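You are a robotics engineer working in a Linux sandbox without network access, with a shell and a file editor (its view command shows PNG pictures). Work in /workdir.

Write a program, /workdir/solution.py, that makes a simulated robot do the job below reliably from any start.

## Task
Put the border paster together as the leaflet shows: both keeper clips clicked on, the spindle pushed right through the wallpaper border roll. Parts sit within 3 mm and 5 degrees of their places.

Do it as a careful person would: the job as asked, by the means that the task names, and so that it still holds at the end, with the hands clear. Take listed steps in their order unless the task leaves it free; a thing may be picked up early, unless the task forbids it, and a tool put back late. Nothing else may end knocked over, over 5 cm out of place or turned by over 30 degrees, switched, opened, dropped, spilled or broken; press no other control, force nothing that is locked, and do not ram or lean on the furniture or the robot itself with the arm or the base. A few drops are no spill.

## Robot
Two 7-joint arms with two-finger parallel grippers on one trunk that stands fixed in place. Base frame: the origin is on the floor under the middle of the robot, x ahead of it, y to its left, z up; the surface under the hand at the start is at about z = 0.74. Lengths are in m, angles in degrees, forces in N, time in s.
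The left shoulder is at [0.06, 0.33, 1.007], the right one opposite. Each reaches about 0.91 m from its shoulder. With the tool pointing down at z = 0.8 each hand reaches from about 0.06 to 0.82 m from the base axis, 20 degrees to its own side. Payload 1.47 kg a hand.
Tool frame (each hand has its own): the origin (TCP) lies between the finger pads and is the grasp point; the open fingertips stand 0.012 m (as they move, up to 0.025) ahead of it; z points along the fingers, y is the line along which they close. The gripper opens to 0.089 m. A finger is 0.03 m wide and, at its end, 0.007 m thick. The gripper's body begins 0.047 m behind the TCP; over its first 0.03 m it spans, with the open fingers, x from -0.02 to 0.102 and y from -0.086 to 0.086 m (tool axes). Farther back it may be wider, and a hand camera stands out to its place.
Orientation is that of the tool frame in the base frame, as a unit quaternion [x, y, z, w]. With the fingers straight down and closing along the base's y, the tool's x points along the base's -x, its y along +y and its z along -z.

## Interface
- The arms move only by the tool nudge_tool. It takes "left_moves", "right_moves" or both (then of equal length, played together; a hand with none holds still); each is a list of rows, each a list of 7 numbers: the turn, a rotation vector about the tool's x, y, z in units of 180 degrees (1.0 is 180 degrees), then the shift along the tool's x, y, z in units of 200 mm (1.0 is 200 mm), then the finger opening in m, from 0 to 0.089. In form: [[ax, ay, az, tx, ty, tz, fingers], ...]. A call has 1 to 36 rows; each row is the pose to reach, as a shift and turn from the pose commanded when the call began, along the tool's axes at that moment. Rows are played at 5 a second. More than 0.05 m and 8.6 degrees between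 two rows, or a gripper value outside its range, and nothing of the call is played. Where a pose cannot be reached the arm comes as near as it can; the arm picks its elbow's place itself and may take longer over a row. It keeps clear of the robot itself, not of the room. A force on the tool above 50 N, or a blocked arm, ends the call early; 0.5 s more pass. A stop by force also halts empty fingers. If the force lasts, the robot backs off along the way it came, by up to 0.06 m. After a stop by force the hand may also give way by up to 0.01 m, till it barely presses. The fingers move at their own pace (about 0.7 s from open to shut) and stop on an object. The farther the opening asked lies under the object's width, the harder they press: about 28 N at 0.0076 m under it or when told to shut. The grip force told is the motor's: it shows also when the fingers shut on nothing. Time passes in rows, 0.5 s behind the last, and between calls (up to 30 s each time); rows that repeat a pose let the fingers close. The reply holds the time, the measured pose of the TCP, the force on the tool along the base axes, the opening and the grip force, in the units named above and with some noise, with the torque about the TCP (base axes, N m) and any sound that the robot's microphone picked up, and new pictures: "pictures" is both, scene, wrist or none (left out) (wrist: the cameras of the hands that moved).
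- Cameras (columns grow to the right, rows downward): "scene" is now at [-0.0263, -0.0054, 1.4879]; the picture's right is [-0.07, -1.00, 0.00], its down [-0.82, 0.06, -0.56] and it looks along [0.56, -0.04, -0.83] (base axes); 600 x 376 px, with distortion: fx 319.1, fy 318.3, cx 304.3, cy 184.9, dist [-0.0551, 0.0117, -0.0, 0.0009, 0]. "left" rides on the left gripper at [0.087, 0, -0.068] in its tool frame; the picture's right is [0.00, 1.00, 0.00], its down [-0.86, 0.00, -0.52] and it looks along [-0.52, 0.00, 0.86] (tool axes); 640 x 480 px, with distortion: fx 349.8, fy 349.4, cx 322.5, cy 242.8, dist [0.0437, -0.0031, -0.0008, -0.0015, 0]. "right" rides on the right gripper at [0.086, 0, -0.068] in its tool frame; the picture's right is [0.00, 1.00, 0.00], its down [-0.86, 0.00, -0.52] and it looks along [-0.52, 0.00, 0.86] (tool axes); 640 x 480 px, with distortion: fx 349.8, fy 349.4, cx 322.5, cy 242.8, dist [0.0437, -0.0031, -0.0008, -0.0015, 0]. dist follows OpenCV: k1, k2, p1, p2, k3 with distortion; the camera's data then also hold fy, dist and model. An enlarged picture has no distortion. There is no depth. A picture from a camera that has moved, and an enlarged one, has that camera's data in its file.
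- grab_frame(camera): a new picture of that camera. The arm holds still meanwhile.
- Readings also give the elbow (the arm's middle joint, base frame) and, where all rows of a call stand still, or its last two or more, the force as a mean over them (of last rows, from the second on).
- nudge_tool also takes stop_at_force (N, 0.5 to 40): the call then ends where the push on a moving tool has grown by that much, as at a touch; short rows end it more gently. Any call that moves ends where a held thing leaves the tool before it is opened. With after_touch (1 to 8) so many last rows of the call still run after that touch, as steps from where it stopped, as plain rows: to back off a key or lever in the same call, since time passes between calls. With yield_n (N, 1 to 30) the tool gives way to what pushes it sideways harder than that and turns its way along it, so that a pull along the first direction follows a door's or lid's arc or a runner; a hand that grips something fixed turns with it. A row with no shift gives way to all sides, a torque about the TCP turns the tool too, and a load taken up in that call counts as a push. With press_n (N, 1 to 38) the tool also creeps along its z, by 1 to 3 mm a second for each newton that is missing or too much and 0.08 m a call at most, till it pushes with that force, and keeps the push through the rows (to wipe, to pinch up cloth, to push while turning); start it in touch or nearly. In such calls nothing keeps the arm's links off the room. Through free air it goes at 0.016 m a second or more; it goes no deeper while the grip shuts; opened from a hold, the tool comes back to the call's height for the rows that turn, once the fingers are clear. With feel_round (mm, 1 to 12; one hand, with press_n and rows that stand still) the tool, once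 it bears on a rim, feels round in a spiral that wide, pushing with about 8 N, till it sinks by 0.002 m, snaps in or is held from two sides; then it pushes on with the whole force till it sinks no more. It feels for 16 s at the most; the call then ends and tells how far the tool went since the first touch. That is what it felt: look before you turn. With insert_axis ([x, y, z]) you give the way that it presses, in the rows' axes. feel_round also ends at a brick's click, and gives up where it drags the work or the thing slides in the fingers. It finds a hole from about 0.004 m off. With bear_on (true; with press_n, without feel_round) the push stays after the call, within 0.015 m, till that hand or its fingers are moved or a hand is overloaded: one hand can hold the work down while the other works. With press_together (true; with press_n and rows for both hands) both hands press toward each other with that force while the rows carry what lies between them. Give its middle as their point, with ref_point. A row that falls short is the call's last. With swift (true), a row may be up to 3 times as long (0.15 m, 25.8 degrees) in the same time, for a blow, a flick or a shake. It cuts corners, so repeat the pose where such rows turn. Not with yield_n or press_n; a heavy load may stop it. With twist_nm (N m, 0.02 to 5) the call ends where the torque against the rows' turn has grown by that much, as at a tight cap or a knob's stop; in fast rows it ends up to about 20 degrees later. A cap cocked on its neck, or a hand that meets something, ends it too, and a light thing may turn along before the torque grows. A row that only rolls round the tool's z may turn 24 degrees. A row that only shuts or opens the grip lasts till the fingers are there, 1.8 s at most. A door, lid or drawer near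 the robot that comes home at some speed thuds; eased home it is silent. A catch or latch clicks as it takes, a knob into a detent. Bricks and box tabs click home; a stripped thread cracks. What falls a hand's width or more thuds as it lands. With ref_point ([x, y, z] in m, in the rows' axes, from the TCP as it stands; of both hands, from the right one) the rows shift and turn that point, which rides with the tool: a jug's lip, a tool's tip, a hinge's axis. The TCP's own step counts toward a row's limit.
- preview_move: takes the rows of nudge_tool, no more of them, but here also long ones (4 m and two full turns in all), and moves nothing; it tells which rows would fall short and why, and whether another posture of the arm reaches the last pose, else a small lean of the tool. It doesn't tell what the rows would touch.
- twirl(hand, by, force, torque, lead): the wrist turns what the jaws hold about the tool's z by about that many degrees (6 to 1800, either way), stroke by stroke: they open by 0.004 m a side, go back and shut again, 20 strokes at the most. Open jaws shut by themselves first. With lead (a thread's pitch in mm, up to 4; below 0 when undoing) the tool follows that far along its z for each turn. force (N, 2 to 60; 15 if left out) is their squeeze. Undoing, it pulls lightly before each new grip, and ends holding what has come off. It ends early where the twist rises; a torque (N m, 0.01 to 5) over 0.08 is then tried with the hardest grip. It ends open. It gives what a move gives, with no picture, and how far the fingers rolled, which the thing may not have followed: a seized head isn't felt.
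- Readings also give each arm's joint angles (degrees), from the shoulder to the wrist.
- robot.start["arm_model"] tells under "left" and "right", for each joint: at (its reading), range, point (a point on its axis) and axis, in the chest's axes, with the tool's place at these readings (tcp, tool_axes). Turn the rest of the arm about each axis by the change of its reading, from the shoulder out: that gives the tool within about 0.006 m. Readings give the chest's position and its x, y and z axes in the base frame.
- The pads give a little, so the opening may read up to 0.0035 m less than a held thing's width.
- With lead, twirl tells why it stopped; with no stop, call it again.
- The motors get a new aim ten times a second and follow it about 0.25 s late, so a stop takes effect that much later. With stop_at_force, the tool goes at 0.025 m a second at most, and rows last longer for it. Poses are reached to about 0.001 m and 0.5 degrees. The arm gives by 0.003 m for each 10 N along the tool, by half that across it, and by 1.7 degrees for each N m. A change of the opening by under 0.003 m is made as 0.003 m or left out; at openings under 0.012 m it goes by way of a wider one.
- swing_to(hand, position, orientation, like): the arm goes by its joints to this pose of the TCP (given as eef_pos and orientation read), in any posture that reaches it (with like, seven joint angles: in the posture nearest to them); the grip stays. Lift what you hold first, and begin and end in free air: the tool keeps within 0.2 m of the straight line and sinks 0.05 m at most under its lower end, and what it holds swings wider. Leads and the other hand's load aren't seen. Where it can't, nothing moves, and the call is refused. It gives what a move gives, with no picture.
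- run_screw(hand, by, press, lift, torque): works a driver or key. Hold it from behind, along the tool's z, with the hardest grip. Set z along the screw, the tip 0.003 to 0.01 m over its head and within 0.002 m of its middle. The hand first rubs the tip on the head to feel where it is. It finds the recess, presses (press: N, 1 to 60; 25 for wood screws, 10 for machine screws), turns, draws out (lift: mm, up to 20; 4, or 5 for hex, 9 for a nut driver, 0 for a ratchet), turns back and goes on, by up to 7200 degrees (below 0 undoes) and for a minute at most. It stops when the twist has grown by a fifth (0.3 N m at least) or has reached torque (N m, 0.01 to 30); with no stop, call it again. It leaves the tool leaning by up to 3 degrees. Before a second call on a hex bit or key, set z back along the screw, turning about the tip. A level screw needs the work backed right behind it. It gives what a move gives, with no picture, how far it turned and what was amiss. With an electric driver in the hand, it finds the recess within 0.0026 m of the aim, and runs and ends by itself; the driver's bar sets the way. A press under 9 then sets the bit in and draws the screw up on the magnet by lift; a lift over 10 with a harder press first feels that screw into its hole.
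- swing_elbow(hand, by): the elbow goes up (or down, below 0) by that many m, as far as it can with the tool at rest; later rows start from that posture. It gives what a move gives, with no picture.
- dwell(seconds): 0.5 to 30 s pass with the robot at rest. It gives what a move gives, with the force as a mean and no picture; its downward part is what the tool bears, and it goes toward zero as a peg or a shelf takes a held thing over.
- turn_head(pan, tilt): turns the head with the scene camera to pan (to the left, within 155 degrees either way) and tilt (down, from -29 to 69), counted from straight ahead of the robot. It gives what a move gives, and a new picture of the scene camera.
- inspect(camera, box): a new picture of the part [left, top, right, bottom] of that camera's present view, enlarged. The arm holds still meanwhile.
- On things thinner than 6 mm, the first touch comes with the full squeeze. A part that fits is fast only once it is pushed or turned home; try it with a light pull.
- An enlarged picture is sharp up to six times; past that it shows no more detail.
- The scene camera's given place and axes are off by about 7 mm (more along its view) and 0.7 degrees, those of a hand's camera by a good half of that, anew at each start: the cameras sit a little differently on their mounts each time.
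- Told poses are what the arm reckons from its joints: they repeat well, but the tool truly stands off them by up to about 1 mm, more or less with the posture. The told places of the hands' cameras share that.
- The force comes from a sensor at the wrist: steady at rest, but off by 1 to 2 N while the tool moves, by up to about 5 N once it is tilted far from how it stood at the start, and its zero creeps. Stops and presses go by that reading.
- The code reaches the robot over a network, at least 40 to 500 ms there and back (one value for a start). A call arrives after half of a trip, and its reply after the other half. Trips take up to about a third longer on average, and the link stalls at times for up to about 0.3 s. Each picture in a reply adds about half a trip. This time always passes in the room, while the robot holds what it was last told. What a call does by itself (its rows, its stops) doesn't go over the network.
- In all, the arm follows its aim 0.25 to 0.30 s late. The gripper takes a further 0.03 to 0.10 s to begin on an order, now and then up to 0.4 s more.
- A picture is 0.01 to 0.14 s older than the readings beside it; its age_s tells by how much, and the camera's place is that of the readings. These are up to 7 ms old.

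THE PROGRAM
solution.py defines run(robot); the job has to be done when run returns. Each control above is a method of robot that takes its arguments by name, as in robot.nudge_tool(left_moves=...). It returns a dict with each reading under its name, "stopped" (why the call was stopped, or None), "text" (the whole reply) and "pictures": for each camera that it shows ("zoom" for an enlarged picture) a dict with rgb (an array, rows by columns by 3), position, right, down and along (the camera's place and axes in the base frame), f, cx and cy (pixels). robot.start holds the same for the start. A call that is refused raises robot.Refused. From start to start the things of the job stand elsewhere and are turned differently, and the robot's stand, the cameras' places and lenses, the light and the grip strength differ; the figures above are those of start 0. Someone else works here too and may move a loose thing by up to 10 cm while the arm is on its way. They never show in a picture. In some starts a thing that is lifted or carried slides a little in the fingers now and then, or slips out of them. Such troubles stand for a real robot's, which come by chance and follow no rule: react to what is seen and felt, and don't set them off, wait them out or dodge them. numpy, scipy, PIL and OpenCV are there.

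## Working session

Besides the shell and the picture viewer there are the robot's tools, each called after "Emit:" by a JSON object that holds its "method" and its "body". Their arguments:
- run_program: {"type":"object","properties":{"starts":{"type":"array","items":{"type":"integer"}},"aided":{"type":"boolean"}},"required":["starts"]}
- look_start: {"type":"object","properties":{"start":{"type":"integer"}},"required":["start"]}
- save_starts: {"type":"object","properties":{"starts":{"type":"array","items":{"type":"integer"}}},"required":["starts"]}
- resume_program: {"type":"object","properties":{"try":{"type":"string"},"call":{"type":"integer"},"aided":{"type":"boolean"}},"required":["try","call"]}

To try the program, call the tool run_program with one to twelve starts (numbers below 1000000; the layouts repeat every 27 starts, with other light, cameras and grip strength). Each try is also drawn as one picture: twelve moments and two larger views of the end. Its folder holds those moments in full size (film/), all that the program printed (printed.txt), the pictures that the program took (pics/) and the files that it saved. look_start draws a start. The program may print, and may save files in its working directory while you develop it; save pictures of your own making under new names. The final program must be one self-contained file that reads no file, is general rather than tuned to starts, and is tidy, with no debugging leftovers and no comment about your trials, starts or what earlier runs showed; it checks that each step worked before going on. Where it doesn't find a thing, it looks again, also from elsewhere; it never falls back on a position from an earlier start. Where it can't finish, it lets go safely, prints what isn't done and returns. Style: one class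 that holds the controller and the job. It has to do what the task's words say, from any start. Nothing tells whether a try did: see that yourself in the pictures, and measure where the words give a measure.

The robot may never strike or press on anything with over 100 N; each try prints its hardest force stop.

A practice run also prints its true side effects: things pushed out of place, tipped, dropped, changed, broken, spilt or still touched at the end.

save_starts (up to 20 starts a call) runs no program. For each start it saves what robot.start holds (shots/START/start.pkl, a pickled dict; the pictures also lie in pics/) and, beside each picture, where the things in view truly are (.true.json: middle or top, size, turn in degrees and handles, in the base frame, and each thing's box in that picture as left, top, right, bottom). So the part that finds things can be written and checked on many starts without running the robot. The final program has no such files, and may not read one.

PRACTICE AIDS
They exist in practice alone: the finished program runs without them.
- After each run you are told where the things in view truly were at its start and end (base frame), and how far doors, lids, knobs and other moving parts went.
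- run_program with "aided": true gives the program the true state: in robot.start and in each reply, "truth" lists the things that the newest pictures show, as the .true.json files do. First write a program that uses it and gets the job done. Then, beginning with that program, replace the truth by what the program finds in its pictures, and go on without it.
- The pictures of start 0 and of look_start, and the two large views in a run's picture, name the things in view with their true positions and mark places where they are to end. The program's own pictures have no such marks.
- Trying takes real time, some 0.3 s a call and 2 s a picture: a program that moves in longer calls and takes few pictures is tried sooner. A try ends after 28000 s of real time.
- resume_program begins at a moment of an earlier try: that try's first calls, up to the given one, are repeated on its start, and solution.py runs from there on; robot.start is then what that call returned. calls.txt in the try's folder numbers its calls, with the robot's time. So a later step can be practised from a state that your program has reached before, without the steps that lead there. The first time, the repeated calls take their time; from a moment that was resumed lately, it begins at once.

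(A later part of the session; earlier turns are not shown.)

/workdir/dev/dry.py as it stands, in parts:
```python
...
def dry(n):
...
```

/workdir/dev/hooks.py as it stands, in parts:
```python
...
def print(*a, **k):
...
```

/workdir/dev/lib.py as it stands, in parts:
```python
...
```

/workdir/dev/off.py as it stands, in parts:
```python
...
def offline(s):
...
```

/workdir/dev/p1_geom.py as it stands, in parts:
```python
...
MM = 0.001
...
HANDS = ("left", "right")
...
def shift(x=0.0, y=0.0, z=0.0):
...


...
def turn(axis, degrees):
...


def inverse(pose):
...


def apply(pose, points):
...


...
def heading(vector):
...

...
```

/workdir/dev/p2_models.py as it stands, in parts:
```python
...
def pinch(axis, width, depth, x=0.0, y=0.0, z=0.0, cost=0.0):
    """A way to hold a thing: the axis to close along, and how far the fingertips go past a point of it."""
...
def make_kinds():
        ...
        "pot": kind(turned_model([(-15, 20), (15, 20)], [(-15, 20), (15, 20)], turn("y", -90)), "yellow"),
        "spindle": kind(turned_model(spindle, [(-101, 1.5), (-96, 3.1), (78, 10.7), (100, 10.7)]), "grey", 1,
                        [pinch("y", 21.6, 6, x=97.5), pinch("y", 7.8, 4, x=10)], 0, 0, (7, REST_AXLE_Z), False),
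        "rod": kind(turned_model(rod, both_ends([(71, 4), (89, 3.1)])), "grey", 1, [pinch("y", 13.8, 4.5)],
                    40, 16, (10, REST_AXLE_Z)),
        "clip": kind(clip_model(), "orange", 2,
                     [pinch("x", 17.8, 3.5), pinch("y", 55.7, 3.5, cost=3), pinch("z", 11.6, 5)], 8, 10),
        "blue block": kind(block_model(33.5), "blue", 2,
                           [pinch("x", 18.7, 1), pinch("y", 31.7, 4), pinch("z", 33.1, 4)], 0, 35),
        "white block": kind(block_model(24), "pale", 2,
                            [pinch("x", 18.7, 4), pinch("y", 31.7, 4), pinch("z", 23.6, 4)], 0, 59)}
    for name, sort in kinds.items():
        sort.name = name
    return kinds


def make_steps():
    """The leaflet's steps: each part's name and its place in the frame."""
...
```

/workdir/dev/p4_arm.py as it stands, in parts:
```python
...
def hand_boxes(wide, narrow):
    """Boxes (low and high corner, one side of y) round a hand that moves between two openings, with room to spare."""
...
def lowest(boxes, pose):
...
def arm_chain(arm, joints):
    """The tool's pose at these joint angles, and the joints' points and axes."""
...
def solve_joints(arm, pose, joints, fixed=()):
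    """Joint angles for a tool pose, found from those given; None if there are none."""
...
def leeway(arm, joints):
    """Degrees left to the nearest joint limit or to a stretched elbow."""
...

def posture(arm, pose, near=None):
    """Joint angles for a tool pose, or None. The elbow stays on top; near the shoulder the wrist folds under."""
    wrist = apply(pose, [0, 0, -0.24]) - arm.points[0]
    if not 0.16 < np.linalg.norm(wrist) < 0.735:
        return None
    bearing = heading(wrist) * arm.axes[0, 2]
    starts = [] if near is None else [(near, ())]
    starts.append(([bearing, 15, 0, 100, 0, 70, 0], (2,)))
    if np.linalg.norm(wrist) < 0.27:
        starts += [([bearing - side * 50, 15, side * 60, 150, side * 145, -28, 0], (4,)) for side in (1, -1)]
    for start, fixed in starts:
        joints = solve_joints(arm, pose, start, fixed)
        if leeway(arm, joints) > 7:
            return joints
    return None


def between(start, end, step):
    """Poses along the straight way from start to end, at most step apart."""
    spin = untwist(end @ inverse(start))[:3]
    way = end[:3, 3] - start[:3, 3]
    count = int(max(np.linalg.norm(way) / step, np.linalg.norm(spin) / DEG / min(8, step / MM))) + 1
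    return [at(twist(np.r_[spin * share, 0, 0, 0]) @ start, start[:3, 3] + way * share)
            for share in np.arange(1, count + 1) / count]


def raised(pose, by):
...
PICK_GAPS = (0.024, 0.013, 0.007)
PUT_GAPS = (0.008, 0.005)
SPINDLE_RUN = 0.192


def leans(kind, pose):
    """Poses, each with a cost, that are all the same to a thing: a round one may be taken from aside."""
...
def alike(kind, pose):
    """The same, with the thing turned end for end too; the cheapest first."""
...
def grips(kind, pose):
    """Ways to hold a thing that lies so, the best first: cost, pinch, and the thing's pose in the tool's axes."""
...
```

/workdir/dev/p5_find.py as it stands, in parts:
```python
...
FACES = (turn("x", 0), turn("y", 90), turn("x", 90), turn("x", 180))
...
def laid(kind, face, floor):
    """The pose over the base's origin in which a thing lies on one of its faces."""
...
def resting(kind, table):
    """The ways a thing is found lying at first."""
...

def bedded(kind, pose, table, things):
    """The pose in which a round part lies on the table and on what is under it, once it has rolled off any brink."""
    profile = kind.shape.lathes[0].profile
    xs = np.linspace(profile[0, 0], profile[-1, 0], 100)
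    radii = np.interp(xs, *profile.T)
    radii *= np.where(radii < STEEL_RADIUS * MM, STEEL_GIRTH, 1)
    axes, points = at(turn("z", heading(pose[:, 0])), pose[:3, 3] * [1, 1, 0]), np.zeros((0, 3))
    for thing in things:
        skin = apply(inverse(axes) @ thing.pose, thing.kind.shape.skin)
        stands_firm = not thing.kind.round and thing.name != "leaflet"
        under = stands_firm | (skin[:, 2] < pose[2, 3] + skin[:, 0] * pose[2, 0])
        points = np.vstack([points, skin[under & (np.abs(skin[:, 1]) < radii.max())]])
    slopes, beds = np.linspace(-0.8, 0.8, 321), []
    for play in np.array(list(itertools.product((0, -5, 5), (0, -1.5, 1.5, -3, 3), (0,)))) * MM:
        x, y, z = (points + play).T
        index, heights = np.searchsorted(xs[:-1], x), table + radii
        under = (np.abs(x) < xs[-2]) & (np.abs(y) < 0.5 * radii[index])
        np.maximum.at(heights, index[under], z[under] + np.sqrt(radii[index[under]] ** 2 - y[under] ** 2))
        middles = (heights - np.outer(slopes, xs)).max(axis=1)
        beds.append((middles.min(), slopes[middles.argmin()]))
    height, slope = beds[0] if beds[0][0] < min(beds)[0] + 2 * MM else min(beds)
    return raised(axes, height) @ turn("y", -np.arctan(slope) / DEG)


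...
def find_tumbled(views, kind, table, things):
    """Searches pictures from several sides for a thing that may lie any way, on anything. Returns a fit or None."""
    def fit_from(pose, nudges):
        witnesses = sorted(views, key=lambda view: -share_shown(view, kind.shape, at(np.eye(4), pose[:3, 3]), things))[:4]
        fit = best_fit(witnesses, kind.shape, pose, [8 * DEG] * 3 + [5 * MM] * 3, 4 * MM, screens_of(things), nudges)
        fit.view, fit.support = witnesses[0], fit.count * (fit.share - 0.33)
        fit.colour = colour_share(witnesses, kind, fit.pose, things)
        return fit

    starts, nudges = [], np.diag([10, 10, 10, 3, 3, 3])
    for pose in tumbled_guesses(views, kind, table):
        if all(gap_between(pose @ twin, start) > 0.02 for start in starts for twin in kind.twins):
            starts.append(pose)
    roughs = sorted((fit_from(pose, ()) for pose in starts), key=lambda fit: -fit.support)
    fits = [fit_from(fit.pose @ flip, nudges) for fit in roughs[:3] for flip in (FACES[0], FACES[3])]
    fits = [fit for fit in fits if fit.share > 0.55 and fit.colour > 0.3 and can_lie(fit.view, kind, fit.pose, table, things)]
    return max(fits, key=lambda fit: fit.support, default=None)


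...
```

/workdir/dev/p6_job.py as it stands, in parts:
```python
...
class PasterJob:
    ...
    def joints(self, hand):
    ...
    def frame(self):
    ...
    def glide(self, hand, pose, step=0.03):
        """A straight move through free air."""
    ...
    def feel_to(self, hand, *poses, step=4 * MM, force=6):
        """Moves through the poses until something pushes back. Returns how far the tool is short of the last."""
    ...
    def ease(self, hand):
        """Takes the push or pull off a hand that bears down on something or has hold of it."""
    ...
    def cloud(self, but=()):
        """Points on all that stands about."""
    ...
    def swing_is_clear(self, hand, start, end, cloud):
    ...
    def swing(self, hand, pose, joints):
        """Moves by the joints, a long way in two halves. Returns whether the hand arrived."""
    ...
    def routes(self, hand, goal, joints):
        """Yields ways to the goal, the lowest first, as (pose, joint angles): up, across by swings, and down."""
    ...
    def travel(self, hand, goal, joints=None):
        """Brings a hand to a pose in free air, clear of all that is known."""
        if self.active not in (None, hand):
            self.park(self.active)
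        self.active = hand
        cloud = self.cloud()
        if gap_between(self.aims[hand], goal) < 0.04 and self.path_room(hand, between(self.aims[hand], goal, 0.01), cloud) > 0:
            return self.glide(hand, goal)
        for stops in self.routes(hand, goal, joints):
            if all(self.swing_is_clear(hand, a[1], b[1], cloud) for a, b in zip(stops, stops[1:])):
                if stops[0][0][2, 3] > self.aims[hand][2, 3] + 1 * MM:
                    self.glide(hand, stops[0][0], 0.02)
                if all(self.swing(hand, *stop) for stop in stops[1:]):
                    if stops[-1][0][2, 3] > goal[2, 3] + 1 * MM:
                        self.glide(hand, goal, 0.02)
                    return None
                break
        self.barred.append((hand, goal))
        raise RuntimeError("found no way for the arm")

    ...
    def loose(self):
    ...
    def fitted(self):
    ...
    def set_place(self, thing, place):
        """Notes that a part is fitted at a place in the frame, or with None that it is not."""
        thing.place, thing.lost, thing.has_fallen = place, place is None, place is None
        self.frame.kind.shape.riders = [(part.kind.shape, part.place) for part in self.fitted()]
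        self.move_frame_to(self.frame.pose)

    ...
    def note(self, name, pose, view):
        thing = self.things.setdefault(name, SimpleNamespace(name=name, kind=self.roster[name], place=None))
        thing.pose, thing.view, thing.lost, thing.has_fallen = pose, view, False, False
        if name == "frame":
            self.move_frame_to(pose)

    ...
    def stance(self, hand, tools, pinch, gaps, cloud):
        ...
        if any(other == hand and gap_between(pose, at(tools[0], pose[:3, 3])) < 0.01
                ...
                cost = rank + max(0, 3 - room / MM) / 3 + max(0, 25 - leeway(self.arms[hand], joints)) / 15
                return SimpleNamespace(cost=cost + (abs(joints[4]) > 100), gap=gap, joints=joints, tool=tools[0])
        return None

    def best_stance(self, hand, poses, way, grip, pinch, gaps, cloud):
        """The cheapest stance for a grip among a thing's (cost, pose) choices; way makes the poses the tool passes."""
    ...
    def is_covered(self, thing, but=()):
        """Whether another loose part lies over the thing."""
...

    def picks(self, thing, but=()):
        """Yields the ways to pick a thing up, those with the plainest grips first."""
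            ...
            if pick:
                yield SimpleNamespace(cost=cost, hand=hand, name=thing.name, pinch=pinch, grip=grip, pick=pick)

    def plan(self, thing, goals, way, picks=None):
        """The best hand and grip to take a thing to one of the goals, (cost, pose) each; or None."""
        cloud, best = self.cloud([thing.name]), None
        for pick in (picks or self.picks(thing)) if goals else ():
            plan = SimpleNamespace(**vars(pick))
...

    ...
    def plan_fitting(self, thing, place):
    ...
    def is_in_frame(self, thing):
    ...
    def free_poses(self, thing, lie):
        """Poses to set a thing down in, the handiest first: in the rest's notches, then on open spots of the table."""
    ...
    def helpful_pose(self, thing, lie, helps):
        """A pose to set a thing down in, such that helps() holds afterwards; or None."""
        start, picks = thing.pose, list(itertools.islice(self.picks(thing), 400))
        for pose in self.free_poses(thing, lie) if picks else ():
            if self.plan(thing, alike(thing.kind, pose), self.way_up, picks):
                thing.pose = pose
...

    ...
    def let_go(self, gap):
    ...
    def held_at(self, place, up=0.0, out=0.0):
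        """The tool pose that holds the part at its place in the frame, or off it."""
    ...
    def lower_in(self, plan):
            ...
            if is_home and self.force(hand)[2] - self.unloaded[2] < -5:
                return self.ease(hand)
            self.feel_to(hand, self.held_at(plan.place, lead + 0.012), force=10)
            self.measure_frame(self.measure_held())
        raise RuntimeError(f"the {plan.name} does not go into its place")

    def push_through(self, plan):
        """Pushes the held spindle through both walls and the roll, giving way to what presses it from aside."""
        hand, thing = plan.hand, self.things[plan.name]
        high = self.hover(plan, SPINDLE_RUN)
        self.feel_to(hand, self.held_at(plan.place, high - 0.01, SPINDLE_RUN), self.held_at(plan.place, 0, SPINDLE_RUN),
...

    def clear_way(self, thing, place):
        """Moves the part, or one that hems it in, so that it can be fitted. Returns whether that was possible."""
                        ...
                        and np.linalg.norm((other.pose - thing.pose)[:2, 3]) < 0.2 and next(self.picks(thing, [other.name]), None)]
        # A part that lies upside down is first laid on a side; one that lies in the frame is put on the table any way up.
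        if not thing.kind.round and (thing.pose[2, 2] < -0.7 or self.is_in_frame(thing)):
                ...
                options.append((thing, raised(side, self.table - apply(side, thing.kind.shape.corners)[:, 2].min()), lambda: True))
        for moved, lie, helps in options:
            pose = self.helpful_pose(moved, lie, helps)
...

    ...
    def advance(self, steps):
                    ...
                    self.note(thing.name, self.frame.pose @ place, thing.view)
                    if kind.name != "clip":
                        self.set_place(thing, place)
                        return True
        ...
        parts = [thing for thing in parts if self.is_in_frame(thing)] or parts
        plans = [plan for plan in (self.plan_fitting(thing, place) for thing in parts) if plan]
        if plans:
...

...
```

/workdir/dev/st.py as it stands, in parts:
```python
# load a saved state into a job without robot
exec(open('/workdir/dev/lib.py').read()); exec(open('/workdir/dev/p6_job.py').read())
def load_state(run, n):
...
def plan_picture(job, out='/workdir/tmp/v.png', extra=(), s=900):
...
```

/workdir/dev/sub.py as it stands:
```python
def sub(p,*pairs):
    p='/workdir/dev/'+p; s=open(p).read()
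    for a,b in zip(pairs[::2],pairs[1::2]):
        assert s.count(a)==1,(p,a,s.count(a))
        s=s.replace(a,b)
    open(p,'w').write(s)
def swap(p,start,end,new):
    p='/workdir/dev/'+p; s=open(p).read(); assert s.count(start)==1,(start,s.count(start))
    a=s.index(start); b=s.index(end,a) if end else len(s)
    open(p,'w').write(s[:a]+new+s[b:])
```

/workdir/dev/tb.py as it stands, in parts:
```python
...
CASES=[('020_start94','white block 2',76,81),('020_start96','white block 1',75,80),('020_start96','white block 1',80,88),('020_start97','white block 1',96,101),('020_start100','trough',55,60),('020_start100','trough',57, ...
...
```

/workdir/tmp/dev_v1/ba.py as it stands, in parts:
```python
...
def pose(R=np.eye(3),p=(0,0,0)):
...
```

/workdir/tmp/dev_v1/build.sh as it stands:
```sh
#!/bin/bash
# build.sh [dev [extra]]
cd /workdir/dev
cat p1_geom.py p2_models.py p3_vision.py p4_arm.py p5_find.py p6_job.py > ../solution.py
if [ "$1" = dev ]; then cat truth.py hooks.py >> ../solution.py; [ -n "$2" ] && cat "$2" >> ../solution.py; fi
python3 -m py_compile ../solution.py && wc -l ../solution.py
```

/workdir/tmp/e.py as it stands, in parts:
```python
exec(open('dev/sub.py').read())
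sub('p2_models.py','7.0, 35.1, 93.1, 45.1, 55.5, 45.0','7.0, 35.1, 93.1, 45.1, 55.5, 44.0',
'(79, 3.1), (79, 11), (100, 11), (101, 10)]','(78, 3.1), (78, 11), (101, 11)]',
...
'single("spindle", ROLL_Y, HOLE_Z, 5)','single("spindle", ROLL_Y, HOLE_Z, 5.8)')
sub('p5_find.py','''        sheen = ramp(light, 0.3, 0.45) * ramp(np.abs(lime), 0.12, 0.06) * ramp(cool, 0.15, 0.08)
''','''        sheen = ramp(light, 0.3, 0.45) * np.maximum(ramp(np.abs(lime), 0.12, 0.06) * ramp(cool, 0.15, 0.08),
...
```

View /workdir/tmp/v.png

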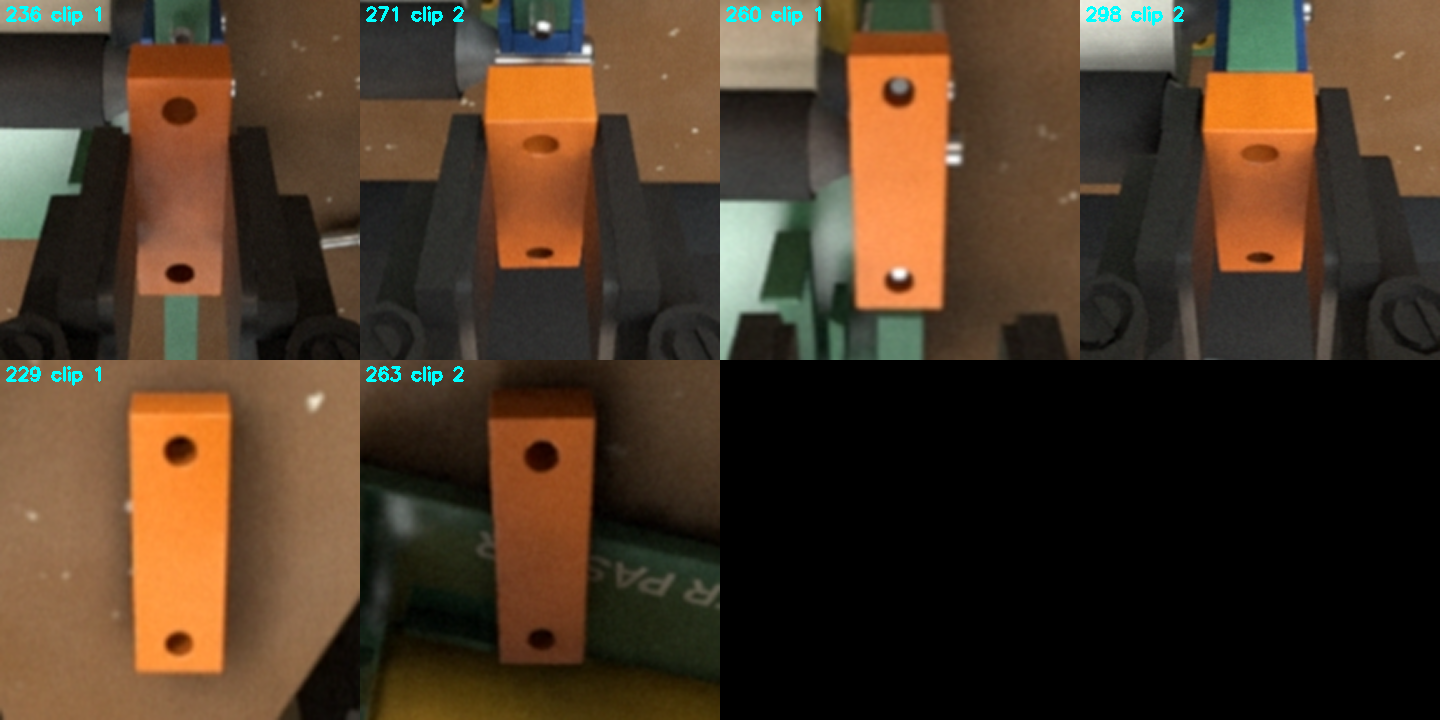

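```bash
cd /workdir && grep -B3 -A3 -h "q \[.*\(14[0-9]\|-14[0-9]\), -2[0-9]," runs/01[4-9]*/log.txt | grep -E "took|REFUSED|PRINT" | cut -c1-140 | head -20; grep -H REFUSED runs/01[4-9]*/log.txt | cut -c6-120 | head; sed -n 272,281p runs/020_start100/calls.txt | cut -c1-400; ls runs/020_start100; grep -B12 -h "press True" runs/01*/log.txt | grep took | cut -c1-50
```

```text
019_start87/log.txt:[354]    REFUSED swing_to it found no way there; nothing moved
019_start92/log.txt:[411]    REFUSED swing_to it found no way there; nothing moved
019_start92/log.txt:[505]    REFUSED swing_to it found no way there; nothing moved
272 913.0 s nudge_tool
273 916.7 s nudge_tool
274 918.3 s nudge_tool
275 920.5 s nudge_tool
276 924.4 s nudge_tool
277 927.1 s nudge_tool
278 929.3 s swing_to
279 929.6 s grab_frame
280 933.2 s nudge_tool
281 934.6 s nudge_tool
calls.txt
film
film.png
log.txt
pics
printed.txt
solution.py
state_165.pkl
state_177.pkl
state_206.pkl
state_224.pkl
state_246.pkl
state_266.pkl
state_283.pkl
state_305.pkl
state_327.pkl
state_334.pkl
state_38.pkl
state_50.pkl
views.pkl
[325]   took left cost 0.0 tilt 0 gaps 24/8 g 24.0
[361]   took left cost 1.9 tilt 0 gaps 24/8 g 18.0
[396]   took left cost 1.9 tilt 0 gaps 24/8 g 18.0
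[307]   took left cost 0.0 tilt 0 gaps 24/8 g 23.7
[337]   took left cost 1.9 tilt 0 gaps 24/8 g 18.1
[371]   took left cost 2.1 tilt 15 gaps 24/8 g 18.
[376]   took right cost 0.0 tilt 0 gaps 24/8 g 24.
[418]   took right cost 1.9 tilt 0 gaps 24/8 g 18.
[459]   took right cost 2.1 tilt 15 gaps 24/8 g 18
[360]   took left cost 0.0 tilt 0 gaps 24/8 g 23.5
[393]   took left cost 1.9 tilt 0 gaps 24/8 g 18.0
[432]   took left cost 1.9 tilt 0 gaps 24/8 g 18.0
[302]   took left cost 0.0 tilt 0 gaps 24/8 g 23.7
[334]   took right cost 1.9 tilt 0 gaps 24/8 g 17.
[364]   took right cost 1.9 tilt 0 gaps 24/8 g 17.
[421]   took right cost 2.1 tilt 15 gaps 24/8 g 17
[485]   took left cost 1.9 tilt 0 gaps 24/8 g 17.9
[379]   took right cost 1.9 tilt 0 gaps 24/8 g 18.
[440]   took right cost 1.9 tilt 0 gaps 24/8 g 18.
[351]   took right cost 2.1 tilt 15 gaps 24/8 g 18
[384]   took right cost 2.1 tilt 15 gaps 24/8 g 18
[427]   took right cost 1.9 tilt 0 gaps 24/8 g 18.
[318]   took left cost 0.0 tilt 0 gaps 24/8 g 23.7
[355]   took left cost 1.9 tilt 0 gaps 24/8 g 18.0
[395]   took right cost 2.1 tilt 15 gaps 24/8 g 18
[332]   took left cost 0.0 tilt 0 gaps 24/8 g 23.5
[363]   took left cost 1.9 tilt 0 gaps 24/8 g 18.0
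[407]   took left cost 2.1 tilt 15 gaps 24/8 g 18.
[441]   took left cost 2.1 tilt 15 gaps 24/8 g 18.
```

```bash
cd /workdir && cat > tmp/a100.py <<'E'
exec(open('/workdir/dev/st.py').read())
job,steps=load_state('020_start100',266)
t=job.things['white block 1']; print(t.pose[:3,3], heading(t.pose[:,0]), job.frame.pose[:3,3],heading(job.frame.pose[:,0]))
arm=job.arms['right']; print(arm.limits.T, arm.points.round(3), arm.axes.round(2), arm.zero)
kind,place=steps[0]
p=job.plan_fitting(t,place); print(p.hand,p.cost,p.pick.joints,p.put.joints)
job.held=p; job.aims['right']=raised(p.pick.tool,0.03); q=posture(arm,job.aims['right'],p.pick.joints)
job.state={'right_joint angles':q,'right_opening':0.0188}
goal=job.held_at(p.place,0.079)
for stops in job.routes('right',goal,p.put.joints):
    ok=all(job.swing_is_clear('right',a[1],b[1],job.cloud()) for a,b in zip(stops,stops[1:]))
    print(ok,[(s[0][:3,3].round(3).tolist(),s[1].round().astype(int).tolist()) for s in stops])
    if ok and len(stops)==2:
        a,b=stops[0][1],stops[1][1]
        print('   ',[arm_chain(arm,a+(b-a)*s)[0][:3,3].round(2).tolist() for s in np.linspace(0,1,7)])
for pk in list(job.picks(t))[:14]: print(pk.hand,round(pk.cost,1),round(pk.pick.cost,1),pk.pick.joints.round())
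plan_picture(job)
E
python3 tmp/a100.py
```

```text
[ 0.27 -0.36  0.75] 39.3617508273765 [ 0.35 -0.    0.74] 173.93847835814583
[[-175. -116. -175.   -3. -175.  -95. -175.]
 [ 175.  118.  175.  181.  175.  178.  175.]] [[ 0.06 -0.33  1.01]
 [ 0.06 -0.33  1.01]
 [ 0.05 -0.45  1.28]
 [ 0.09 -0.42  1.29]
 [ 0.38 -0.21  1.32]
 [ 0.38 -0.21  1.32]
 [ 0.43 -0.16  1.22]] [[ 0.    0.    1.  ]
 [-1.    0.09  0.  ]
 [-0.03 -0.4   0.92]
 [-0.58  0.75  0.31]
 [ 0.76  0.64 -0.13]
 [-0.64  0.76 -0.  ]
 [ 0.   -0.   -1.  ]] [  84.99  -23.57  -49.78  113.8   -18.     82.27 -139.82]
right 1.4000625197927745 [-84.3   16.32  88.32 154.79 145.   -29.32  85.99] [ 59.36   7.91   0.   136.73  -0.04  35.37 -24.55]
False [([0.266, -0.359, 0.803], [-103, 17, 106, 153, 151, -35, 79]), ([0.279, 0.04, 0.888], [59, -2, 0, 133, 0, 49, -25])]
False [([0.266, -0.359, 0.841], [-116, 22, 121, 152, 153, -43, 78]), ([0.279, 0.04, 0.888], [59, -2, 0, 133, 0, 49, -25])]
False [([0.266, -0.359, 0.881], [-122, 27, 129, 149, 154, -52, 78]), ([0.279, 0.04, 0.888], [59, -2, 0, 133, 0, 49, -25])]
False [([0.266, -0.359, 0.911], [-123, 30, 133, 146, 154, -58, 79]), ([0.279, 0.04, 0.911], [59, -4, 0, 131, 0, 53, -25])]
False [([0.266, -0.359, 0.941], [-124, 33, 136, 143, 155, -64, 79]), ([0.279, 0.04, 0.941], [59, -6, 0, 128, 0, 58, -25])]
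False [([0.266, -0.359, 0.981], [-124, 35, 139, 138, 157, -71, 79]), ([0.279, 0.04, 0.981], [59, -8, 0, 123, 0, 65, -25])]
False [([0.266, -0.359, 1.031], [-124, 36, 142, 131, 158, -80, 79]), ([0.279, 0.04, 1.031], [59, -9, 0, 117, 0, 73, -25])]
True [([0.266, -0.359, 1.091], [-8, -53, 0, 137, 0, 96, -137]), ([0.279, 0.04, 1.091], [59, -9, 0, 107, 0, 83, -25])]
    [[0.27, -0.36, 1.09], [0.3, -0.32, 1.1], [0.33, -0.26, 1.11], [0.34, -0.19, 1.11], [0.34, -0.12, 1.11], [0.32, -0.04, 1.1], [0.28, 0.04, 1.09]]
False [([0.266, -0.359, 0.803], [-103, 17, 106, 153, 151, -35, 79]), ([0.463, -0.085, 0.803], [31, 15, 0, 128, 0, 37, 27]), ([0.279, 0.04, 0.888], [59, -2, 0, 133, 0, 49, -25])]
False [([0.266, -0.359, 0.841], [-116, 22, 121, 152, 153, -43, 78]), ([0.46, -0.079, 0.841], [32, 11, 0, 126, 0, 43, 27]), ([0.279, 0.04, 0.888], [59, -2, 0, 133, 0, 49, -25])]
True [([0.266, -0.359, 0.881], [-122, 27, 129, 149, 154, -52, 78]), ([0.454, -0.071, 0.881], [33, 7, 0, 124, 0, 49, 27]), ([0.279, 0.04, 0.888], [59, -2, 0, 133, 0, 49, -25])]
False [([0.266, -0.359, 0.911], [-123, 30, 133, 146, 154, -58, 79]), ([0.449, -0.063, 0.911], [35, 4, 0, 122, 0, 54, 27]), ([0.279, 0.04, 0.911], [59, -4, 0, 131, 0, 53, -25])]
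False [([0.266, -0.359, 0.941], [-124, 33, 136, 143, 155, -64, 79]), ([0.443, -0.055, 0.941], [36, 2, 0, 119, 0, 59, 27]), ([0.279, 0.04, 0.941], [59, -6, 0, 128, 0, 58, -25])]
False [([0.266, -0.359, 0.981], [-124, 35, 139, 138, 157, -71, 79]), ([0.436, -0.045, 0.981], [37, 0, 0, 115, 0, 65, 27]), ([0.279, 0.04, 0.981], [59, -8, 0, 123, 0, 65, -25])]
False [([0.266, -0.359, 1.031], [-124, 36, 142, 131, 158, -80, 79]), ([0.428, -0.035, 1.031], [39, -1, 0, 108, 0, 73, 27]), ([0.279, 0.04, 1.031], [59, -9, 0, 117, 0, 73, -25])]
True [([0.266, -0.359, 1.091], [-8, -53, 0, 137, 0, 96, -137]), ([0.485, -0.126, 1.091], [26, -1, 0, 98, 0, 83, -81]), ([0.279, 0.04, 1.091], [59, -9, 0, 107, 0, 83, -25])]
right 0.0 1.0 [-84.  16.  88. 155. 145. -29.  86.]
right 0.0 1.0 [-84.  16.  88. 155. 145. -29. -94.]
right 0.0 1.0 [-84.  16.  88. 155. 145. -29.  -4.]
right 0.0 1.0 [  68.   16.  -88.  155. -145.  -29.   89.]
right 0.7 1.0 [-86.  17.  90. 155. 145. -30.  86.]
right 0.7 1.0 [-86.  17.  90. 155. 145. -30. -94.]
right 0.7 1.0 [-85.  17.  89. 155. 145. -30.  -4.]
right 0.7 1.0 [  69.   17.  -90.  155. -145.  -30.   89.]
right 1.2 0.9 [ -15.  -17.    0.  170.   13.   40. -156.]
left 1.2 0.0 [  75.   53.    0.   74.  -10.   40. -149.]
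left 1.2 0.0 [ 75.  53.   0.  74. -10.  40.  31.]
right 1.2 0.9 [-15. -17.   0. 170.  13.  40.  24.]
left 1.2 0.0 [ 69.  61.   0.  56.  17.  58. -80.]
right 1.2 1.0 [ -1. -18.   0. 171. -15.  40. 153.]
```

```bash
cd /workdir && cat dev/dry.py; python3 - <<'E'
exec(open('/workdir/dev/sub.py').read())
swap('p4_arm.py','def posture','def between','''def posture(arm, pose, near=None):
    """Joint angles for a tool pose, or None: those that follow on from near ones, or else with the elbow on top."""
    wrist = apply(pose, [0, 0, -0.24]) - arm.points[0]
    if not 0.16 < np.linalg.norm(wrist) < 0.735:
        return None
    if near is None:
        joints = solve_joints(arm, pose, [heading(wrist) * arm.axes[0, 2], 15, 0, 100, 0, 70, 0], (2,))
    else:
        joints = solve_joints(arm, pose, near)
    return joints if leeway(arm, joints) > 7 else None


''')
sub('p6_job.py','cost=cost + (abs(joints[4]) > 100),','cost=cost,')
E
grep -n "posture(" dev/p*.py
```

```text
exec(open('/workdir/dev/off.py').read())
class Dry(PasterJob):
    def search(s,name):
        if name in s.things: s.things[name].lost=False
        return name in s.things
    def _x(s,name):
        if name in s.things: s.things[name].lost=False
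    def fit_part(s,t,place):
        p=s.plan_fitting(t,place); s.set_place(t,p.place); s.active=p.hand
        if p.cost>3.5 or t.name=='spindle': s.out.append(f"{t.name}:{p.hand[0]}{p.cost:.1f}")
    def check_fitted(s,t): pass
    def set_aside(s,t,pose): s.out.append(f"ASIDE({t.name} {((pose-t.pose)[:3,3]*1000).round().astype(int).tolist()})"); t.pose=pose
    def drag_frame(s,steps):
        pinch,path=s.choose_drag(steps); new=s.frame.pose@path[-1]
        s.out.append(f"DRAG({steps[0][0].name} {((new-s.frame.pose)[:2,3]*1000).round().astype(int).tolist()} {heading(path[-1][:,0]):.0f})"); s.move_frame_to(new)
def dry(n):
    job=offline(n); job.__class__=Dry; job.out=[]; t0=time.time()
    if 'leaflet' not in job.things:
        job.out.append('noleaflet')
    job.worktop=ConvexHull(np.vstack([apply(t.pose,t.kind.shape.corners)[:,:2] for t in job.things.values()])).equations
    miss=[k for k in job.unfound() if k not in('pot','leaflet')]
    steps=[(job.kinds[k],p) for k,p in make_steps()]; tries=0; yaw=heading(job.frame.pose[:,0])
    while steps:
        try:
            tries+=1
            if tries>6: raise RuntimeError('loops')
            if job.advance(steps): steps,tries=steps[1:],0
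        except RuntimeError as e:
            job.out.append(f'FAIL[{e}]'); k,p=steps[0]; steps,tries=steps[1:],0
            for t in job.loose():
                if t.kind is k: job.set_place(t,p); break
    print(n,f'yaw{yaw:.0f}',miss or '',*job.out,f'{time.time()-t0:.0f}s',flush=True)
for a in sys.argv[1:]: dry(int(a))
dev/p4_arm.py:103:def posture(arm, pose, near=None):
dev/p6_job.py:165:                        posture(arm, ends[0], self.joints(hand)), posture(arm, ends[1], joints)]
dev/p6_job.py:174:                    stops.insert(1, (pose, posture(arm, pose, middle)))
dev/p6_job.py:228:            if posture(self.arms[hand], pose) is not None and self.path_room(hand, [pose], cloud) > 0.03:
dev/p6_job.py:408:                joints = posture(self.arms[hand], tools[0])
```

```bash
cd /workdir && python3 - <<'E'
exec(open('/workdir/dev/sub.py').read())
swap('p4_arm.py','def posture','def between','''def posture(arm, pose, near=None):
    """Joint angles for a tool pose, or None: those that follow on from near ones, or else with the elbow on top."""
    wrist = apply(pose, [0, 0, -0.24]) - arm.points[0]
    if not 0.16 < np.linalg.norm(wrist) < 0.735:
        return None
    joints = None if near is None else solve_joints(arm, pose, near)
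    if leeway(arm, joints) <= 7:
        joints = solve_joints(arm, pose, [heading(wrist) * arm.axes[0, 2], 15, 0, 100, 0, 70, 0], (2,))
    return joints if leeway(arm, joints) > 7 else None


''')
swap('p6_job.py','        for stops in self.routes(hand, goal, joints):','        self.barred.append((hand, goal))','''        for stops in list(self.routes(hand, goal, joints)):
            is_at_start = np.linalg.norm((self.aims[hand] - stops[0][0])[:2, 3]) < 5 * MM
            if is_at_start and all(self.swing_is_clear(hand, a[1], b[1], cloud) for a, b in zip(stops, stops[1:])):
                if stops[0][0][2, 3] > self.aims[hand][2, 3] + 1 * MM:
                    self.glide(hand, stops[0][0], 0.02)
                if all(self.swing(hand, *stop) for stop in stops[1:]):
                    if stops[-1][0][2, 3] > goal[2, 3] + 1 * MM:
                        self.glide(hand, goal, 0.02)
                    return None
''')
sub('p5_find.py','fit.colour > 0.3','fit.colour > 0.55')
E
cat > dev/tb_cases.py <<'E'
CASES+=[('019_start89','trough',52,56),('020_start89','press roller',177,182),('020_start82','paste roller',111,115),('020_start100','trough',184,189),('020_start89','clip 2',456,462)]
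E
(python3 dev/dry.py 0 1 2 3 4 5 6 7 8 9 10 11 12 13 14 15 16 17 18 19 > tmp/dry.txt 2>&1 &) ; python3 dev/tb.py; cat tmp/dry.txt
```

```text
0 020_start94 white block 2 3 10s [20] err [ 0.  0. -0.] tilt 1/0 yaw 143/-37.0 share 0.80/984 col 0.99
1 020_start96 white block 1 3 11s [30] err [ 0. -0.  1.] tilt 92/90 yaw 131/119.0 share 0.72/828 col 0.89
2 020_start96 white block 1 5 16s [31] err [0. 0. 0.] tilt 90/90 yaw 21/119.0 share 0.80/887 col 0.90
3 020_start97 white block 1 3 10s [14] err [-1. -1.  0.] tilt 89/90 yaw -44/-84.0 share 0.86/937 col 0.98
4 020_start100 trough 3 15s [26] err [0. 0. 0.] tilt 18/19 yaw -48/132.0 share 0.64/1432 col 0.96
5 020_start100 trough 5 21s [29] err [-0.  0.  1.] tilt 19/19 yaw 131/132.0 share 0.67/1860 col 0.96
6 020_start89 clip 2 3 11s [18] err [ 0. -0. -0.] tilt 15/164 yaw -75/-75.0 share 0.89/796 col 0.92
7 019_start89 trough 3 15s [24] err [ 0.  0. -0.] tilt 42/42 yaw 52/-128.0 share 0.76/1387 col 0.98
8 020_start89 press roller 3 10s [18] None
9 020_start82 paste roller 3 10s [22] err [ 0. -0. -1.] tilt 120/122 yaw 20/20.0 share 0.88/604 col 0.94
10 020_start100 trough 3 11s [26] err [ 1. -0.  0.] tilt 180/180 yaw 84/-96.0 share 0.89/752 col 0.98
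11 020_start89 clip 2 3 9s [18] err [-0.  0.  0.] tilt 1/180 yaw 130/-50.0 share 0.91/574 col 0.99
0 yaw-90  ASIDE(blue block 1 [10, -42, 0]) ASIDE(spindle [-185, -40, 0]) spindle:r2.5 25s
1 yaw-89  spindle:r3.7 17s
2 yaw-90  ASIDE(blue block 1 [138, -310, 0]) wiper:r3.6 spindle:r2.5 24s
3 yaw179  ASIDE(spindle [-187, 32, 0]) spindle:r2.5 19s
4 yaw-103  noleaflet spindle:r2.5 14s
5 yaw15  ASIDE(spindle [-181, 58, 0]) DRAG(roll [-4, -14] 15) spindle:l3.8 27s
6 yaw-95 ['rest'] noleaflet wiper:r4.2 ASIDE(spindle [-193, -137, -25]) ASIDE(rod [-74, -45, -3]) rod:r4.5 DRAG(roll [-28, -9] -30) spindle:r3.2 65s
7 yaw-90  noleaflet ASIDE(spindle [-189, -27, 0]) spindle:r3.2 23s
8 yaw-90  noleaflet spindle:r2.5 18s
9 yaw89  noleaflet DRAG(roll [-18, -23] 30) spindle:r2.5 18s
10 yaw0  ASIDE(blue block 1 [-95, -312, 0]) ASIDE(spindle [-189, 5, 0]) DRAG(roll [-11, -27] 30) spindle:l2.9 27s
11 yaw-1  ASIDE(wiper [-113, -144, 0]) DRAG(roll [-12, -27] 30) spindle:l4.8 41s
12 yaw78  DRAG(roll [-29, -32] 45) spindle:r3.7 21s
13 yaw-84  spindle:r2.5 19s
14 yaw96  ASIDE(spindle [-185, -41, 0]) rod:l5.5 DRAG(roll [14, -6] 15) spindle:r2.5 26s
15 yaw90  wiper:l5.5 ASIDE(spindle [-190, -1, 0]) DRAG(roll [-18, -23] 30) spindle:r3.2 26s
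16 yaw102  clip 2:r3.5 wiper:r4.1 ASIDE(spindle [-182, -56, 0]) DRAG(roll [-39, 13] 15) spindle:r2.5 20s
17 yaw-92  noleaflet ASIDE(spindle [-191, -2, 0]) DRAG(roll [-13, 8] 15) spindle:r2.5 24s
```

```bash
cd /workdir && tail -2 tmp/dry.txt; python3 - <<'E'
exec(open('/workdir/dev/sub.py').read())
sub('p2_models.py','pinch("z", 33.1, 4)], 0, 35)','pinch("z", 33.1, 4)], 7, 35)','pinch("z", 23.6, 4)], 0, 59)','pinch("z", 23.6, 4)], 7, 59)')
swap('p6_job.py','        # A part that lies upside down is first','        for moved, lie, helps in options','''        # A tumbled part that cannot be set upright is first laid on another face; one in the frame on any.
        if not thing.kind.round and (thing.pose[2, 2] < 0.7 or self.is_in_frame(thing)):
            faces = [face for face in FACES[1:3] if abs(face[2, :3] @ thing.pose[2, :3]) < 0.7 and thing.name != "wiper"]
            options += [(thing, laid(thing.kind, face, self.table), lambda: True)
                        for face in faces + list(FACES[1:]) * self.is_in_frame(thing)]
''')
E
cat > dev/dry2.py <<'E'
# tumbled parts: offline planning
exec(open('/workdir/dev/dry.py').read().split('def dry(n)')[0])
def dry2(n,seed):
    rng=np.random.default_rng(seed); job=offline(n); job.__class__=Dry; job.out=[]
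    job.worktop=ConvexHull(np.vstack([apply(t.pose,t.kind.shape.corners)[:,:2] for t in job.things.values()])).equations
    steps=[(job.kinds[k],p) for k,p in make_steps()]
    def set_aside(t,pose): job.out.append(f"->{np.argmax(np.abs(pose[2,:3]))}{'+' if pose[2,2]>-.5 else '-'}"+('' if t.kind is steps[0][0] else t.name)); t.pose=pose
    job.set_aside=set_aside
    while steps[0][0].name!='rod':
        kind,place=steps[0]; t=[t for t in job.loose() if t.kind is kind][0]; home=t.pose
        for fi,face in enumerate(FACES) if not kind.round else ():
            if fi==0 or (kind.name=='wiper' and fi!=2) or (kind.name=='clip' and fi==2): continue
            tree=cKDTree(job.cloud([t.name])[:,:2])
            for _ in range(500):
                s=rng.uniform(0,1); c=home[:3,3]*s+(1-s)*job.frame.pose[:3,3]+rng.normal(size=3)*0.03
                pose=shift(*c[:2])@turn('z',rng.uniform(0,360))@laid(kind,face,job.table)
                if tree.query(apply(pose,kind.shape.skin)[:,:2])[0].min()>GAP: break
            t.pose=pose; job.out=[]; t0=time.time(); keep={k:x.pose for k,x in job.things.items()}
            for i in range(5):
                if job.plan_fitting(t,place): job.out.append('OK'); break
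                if not job.clear_way(t,place): job.out.append('FAIL'); break
            print(n,kind.name,fi,pose[:2,3].round(2),*job.out,f'{time.time()-t0:.0f}s',flush=True)
            for k,x in keep.items(): job.things[k].pose=x
        job.set_place(t,place); steps=steps[1:]
GAP=0.015
for a in sys.argv[1:]: dry2(int(a),int(a))
E
(python3 dev/dry2.py 3 > tmp/d2a.txt 2>&1 &); timeout 550 python3 dev/dry2.py 8; cat tmp/d2a.txt
```

```text
18 yaw87  noleaflet ASIDE(spindle [-189, -10, 0]) DRAG(roll [27, -13] 30) spindle:r2.5 19s
19 yaw174  ASIDE(spindle [-184, 48, 0]) spindle:r2.7 19s
8 trough 1 [ 0.39 -0.18] ->2+ OK 8s
8 trough 2 [ 0.35 -0.18] ->0+ OK 12s
8 trough 3 [ 0.39 -0.17] ->0+ OK 14s
8 white block 1 [ 0.3  -0.09] ->1+ FAIL 34s
8 white block 2 [ 0.37 -0.09] ->2+ OK 17s
8 white block 3 [ 0.31 -0.07] ->1+ FAIL 38s
8 white block 1 [ 0.37 -0.13] ->1+ FAIL 34s
8 white block 2 [ 0.41 -0.18] FAIL 17s
8 white block 3 [ 0.38 -0.14] ->1+ FAIL 41s
8 blue block 1 [0.31 0.08] ->2+ OK 24s
8 blue block 2 [0.3  0.12] OK 15s
8 blue block 3 [0.31 0.11] ->1+ OK 39s
8 blue block 1 [ 0.34 -0.18] ->2+ OK 20s
8 blue block 2 [ 0.38 -0.12] FAIL 24s
8 blue block 3 [ 0.42 -0.16] ->1+ OK 35s
8 clip 1 [ 0.31 -0.17] OK 9s
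8 clip 3 [ 0.32 -0.12] ->1+ OK 40s
8 clip 1 [ 0.46 -0.13] OK 13s
8 clip 3 [ 0.44 -0.16] ->1+ FAIL 54s
8 wiper 2 [ 0.55 -0.12] FAIL 11s
3 trough 1 [ 0.48 -0.23] OK 3s
3 trough 2 [ 0.48 -0.24] ->0+ ->2+ OK 15s
3 trough 3 [ 0.45 -0.2 ] ->0+ ->2+ OK 17s
3 white block 1 [0.3  0.09] ->1+ FAIL 39s
3 white block 2 [0.27 0.05] FAIL 19s
3 white block 3 [0.26 0.07] ->1+ FAIL 37s
3 white block 1 [ 0.35 -0.19] ->1+ FAIL 36s
3 white block 2 [ 0.34 -0.17] FAIL 19s
3 white block 3 [ 0.35 -0.17] ->1+ FAIL 42s
3 blue block 1 [0.35 0.14] FAIL 30s
3 blue block 2 [0.31 0.1 ] FAIL 28s
3 blue block 3 [0.31 0.06] ->1+ OK 40s
3 blue block 1 [ 0.59 -0.2 ] ->2+ OK 19s
3 blue block 2 [ 0.57 -0.1 ] FAIL 30s
3 blue block 3 [ 0.65 -0.23] ->1+ OK 31s
3 clip 1 [ 0.26 -0.2 ] OK 9s
3 clip 3 [ 0.33 -0.19] ->1+ OK 39s
3 clip 1 [ 0.29 -0.29] OK 9s
```

```bash
cd /workdir && pkill -f dry2.py; python3 - <<'E'
exec(open('/workdir/dev/sub.py').read())
swap('p6_job.py','    def picks(self','    def plan(self','''    def picks(self, thing, goals=(), but=()):
        """Yields the ways to pick a thing up, those with the plainest grips first. They keep off the table at a goal."""
        if self.is_covered(thing, but):
            return
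        cloud, starts = self.cloud([thing.name, *but]), leans(thing.kind, thing.pose)
        cloud = cloud[np.linalg.norm(cloud[:, :2] - thing.pose[:2, 3], axis=1) < 0.35]
        for cost, pinch, grip in grips(thing.kind, starts[0][1]):
            boxes = hand_boxes(pinch.width + PUT_GAPS[-1], pinch.width)
            if not goals or any(lowest(boxes, goal @ inverse(grip)) > self.table for _, goal in goals):
                for hand in HANDS:
                    pick = self.best_stance(hand, starts, self.way_up, grip, pinch, PICK_GAPS, cloud)
                    if pick:
                        yield SimpleNamespace(cost=cost, hand=hand, name=thing.name, pinch=pinch, grip=grip, pick=pick)

''')
sub('p6_job.py','(picks or self.picks(thing)) if goals','(picks or self.picks(thing, goals)) if goals',
'''        start, picks = thing.pose, list(itertools.islice(self.picks(thing), 400))
        for pose in self.free_poses(thing, lie) if picks else ():
''','''        start, poses = thing.pose, self.free_poses(thing, lie)
        picks = list(itertools.islice(self.picks(thing, [goal for pose in poses[:1] for goal in alike(thing.kind, pose)]), 400))
        for pose in poses if picks else ():
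''')
swap('p6_job.py','    def clear_way','        for moved, lie, helps in options','''    def can_be_righted(self, thing):
        """Whether a tumbled part could be set upright on the spot."""
        lie = shift(*thing.pose[:2, 3]) @ laid(thing.kind, FACES[0], self.table + TUMBLE_DROP)
        return self.plan(thing, [(0, lie @ turn("z", yaw)) for yaw in range(0, 360, 45)], self.way_up)

    def clear_way(self, thing, place):
        """Moves the part, or one that hems it in, so that it can be fitted. Returns whether that was possible."""
        is_tumbled = not thing.kind.round and thing.pose[2, 2] < 0.7
        floor = self.table + TUMBLE_DROP * is_tumbled
        options = [(thing, resting(thing.kind, floor)[0], lambda: self.plan_fitting(thing, place))]
        if not next(self.picks(thing), None):
            options += [(other, resting(other.kind, self.table)[0], lambda: next(self.picks(thing), None))
                        for other in self.loose() if other.kind.pinches and other.name not in ("frame", thing.name)
                        and np.linalg.norm((other.pose - thing.pose)[:2, 3]) < 0.2
                        and next(self.picks(thing, but=[other.name]), None)]
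        # What cannot be set upright at once goes by way of another face, or first comes out into the open as it lies.
        if is_tumbled and thing.name != "wiper":
            options += [(thing, laid(thing.kind, face, floor), lambda: self.can_be_righted(thing)) for face in FACES[1:3]]
            options += [(thing, laid(thing.kind, face, floor), lambda: True) for face in FACES[:0:-1]]
''')
sub('p4_arm.py','SPINDLE_RUN = 0.192\n','SPINDLE_RUN = 0.192\nTUMBLE_DROP = 0.004\n')
E
(python3 dev/dry2.py 3 > tmp/d2a.txt 2>&1 &); timeout 550 python3 dev/dry2.py 8; cat tmp/d2a.txt
```

```text
8 trough 1 [ 0.39 -0.18] ->2+ OK 3s
8 trough 2 [ 0.35 -0.18] ->0+ OK 5s
8 trough 3 [ 0.39 -0.17] ->0+ OK 5s
8 white block 1 [ 0.3  -0.09] ->2+ OK 5s
8 white block 2 [ 0.37 -0.09] ->2+ OK 3s
8 white block 3 [ 0.31 -0.07] ->0+ ->2+ OK 7s
8 white block 1 [ 0.37 -0.13] ->0+ ->2+ OK 11s
8 white block 2 [ 0.41 -0.18] ->2+ OK 4s
8 white block 3 [ 0.38 -0.14] ->0+ ->2+ OK 8s
8 blue block 1 [0.31 0.08] ->2+ OK 15s
8 blue block 2 [0.3  0.12] OK 13s
8 blue block 3 [0.31 0.11] ->0+ ->2+ OK 19s
8 blue block 1 [ 0.34 -0.18] ->2+ OK 16s
8 blue block 2 [ 0.38 -0.12] ->0+ ->2+ OK 26s
8 blue block 3 [ 0.42 -0.16] ->0+ ->2+ OK 16s
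8 clip 1 [ 0.31 -0.17] OK 10s
8 clip 3 [ 0.32 -0.12] ->0+ OK 15s
8 clip 1 [ 0.46 -0.13] OK 13s
8 clip 3 [ 0.44 -0.16] ->0+ OK 12s
8 wiper 2 [ 0.55 -0.12] FAIL 0s
3 trough 1 [ 0.48 -0.23] OK 2s
3 trough 2 [ 0.48 -0.24] ->0+ ->2+ OK 5s
3 trough 3 [ 0.45 -0.2 ] ->0+ ->2+ OK 6s
3 white block 1 [0.3  0.09] ->0+ ->2+ OK 14s
3 white block 2 [0.27 0.05] ->2+ OK 6s
3 white block 3 [0.26 0.07] ->0+ ->2+ OK 7s
3 white block 1 [ 0.35 -0.19] ->2+ OK 4s
3 white block 2 [ 0.34 -0.17] ->2+ OK 6s
3 white block 3 [ 0.35 -0.17] ->0+ ->2+ OK 6s
3 blue block 1 [0.35 0.14] ->0+ ->2+ OK 36s
3 blue block 2 [0.31 0.1 ] ->0+ ->2+ OK 32s
3 blue block 3 [0.31 0.06] ->0+ ->2+ OK 19s
3 blue block 1 [ 0.59 -0.2 ] ->2+ OK 14s
3 blue block 2 [ 0.57 -0.1 ] ->1+ OK 35s
```

```bash
cd /workdir && pkill -f dry2.py; python3 - <<'E'
exec(open('/workdir/dev/sub.py').read())
sub('p6_job.py','''                return self.ease(hand)
            self.feel_to(hand, self.held_at(plan.place, lead + 0.012), force=10)
''','''                return self.ease(hand)
            if is_home:
                # A clip looks alike on both faces, but only snaps one way up.
                self.feel_to(hand, self.held_at(plan.place, 0.001))
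                plan.grip = plan.grip @ FACES[3]
                self.let_go(plan.put.gap)
                raise RuntimeError(f"the {plan.name} is upside down")
            self.feel_to(hand, self.held_at(plan.place, lead + 0.012), force=10)
''','''        is_tumbled = not thing.kind.round and thing.pose[2, 2] < 0.7
        floor = self.table + TUMBLE_DROP * is_tumbled
''','''        floor = self.table + TUMBLE_DROP * is_tumbled(thing)
''','if is_tumbled and thing.name != "wiper":','if is_tumbled(thing) and thing.name != "wiper":',
'(self.plan_fitting(thing, place) for thing in parts) if plan]','(self.plan_fitting(thing, place) for thing in parts if not is_tumbled(thing)) if plan]',
'''                    if kind.name != "clip":
''','''                    if kind.name != "clip" or thing.was_fitted:
''','''        thing.place, thing.lost, thing.has_fallen = place, place is None, place is None
''','''        thing.place, thing.lost, thing.has_fallen, thing.was_fitted = place, place is None, place is None, True
''','kind=self.roster[name], place=None))','kind=self.roster[name], place=None, was_fitted=False))')
sub('p5_find.py','''def bedded(''','''def is_tumbled(thing):
    return not thing.kind.round and thing.pose[2, 2] < 0.7


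def bedded(''')
E
dev/build.sh dev
```

```text
2208 ../solution.py
```

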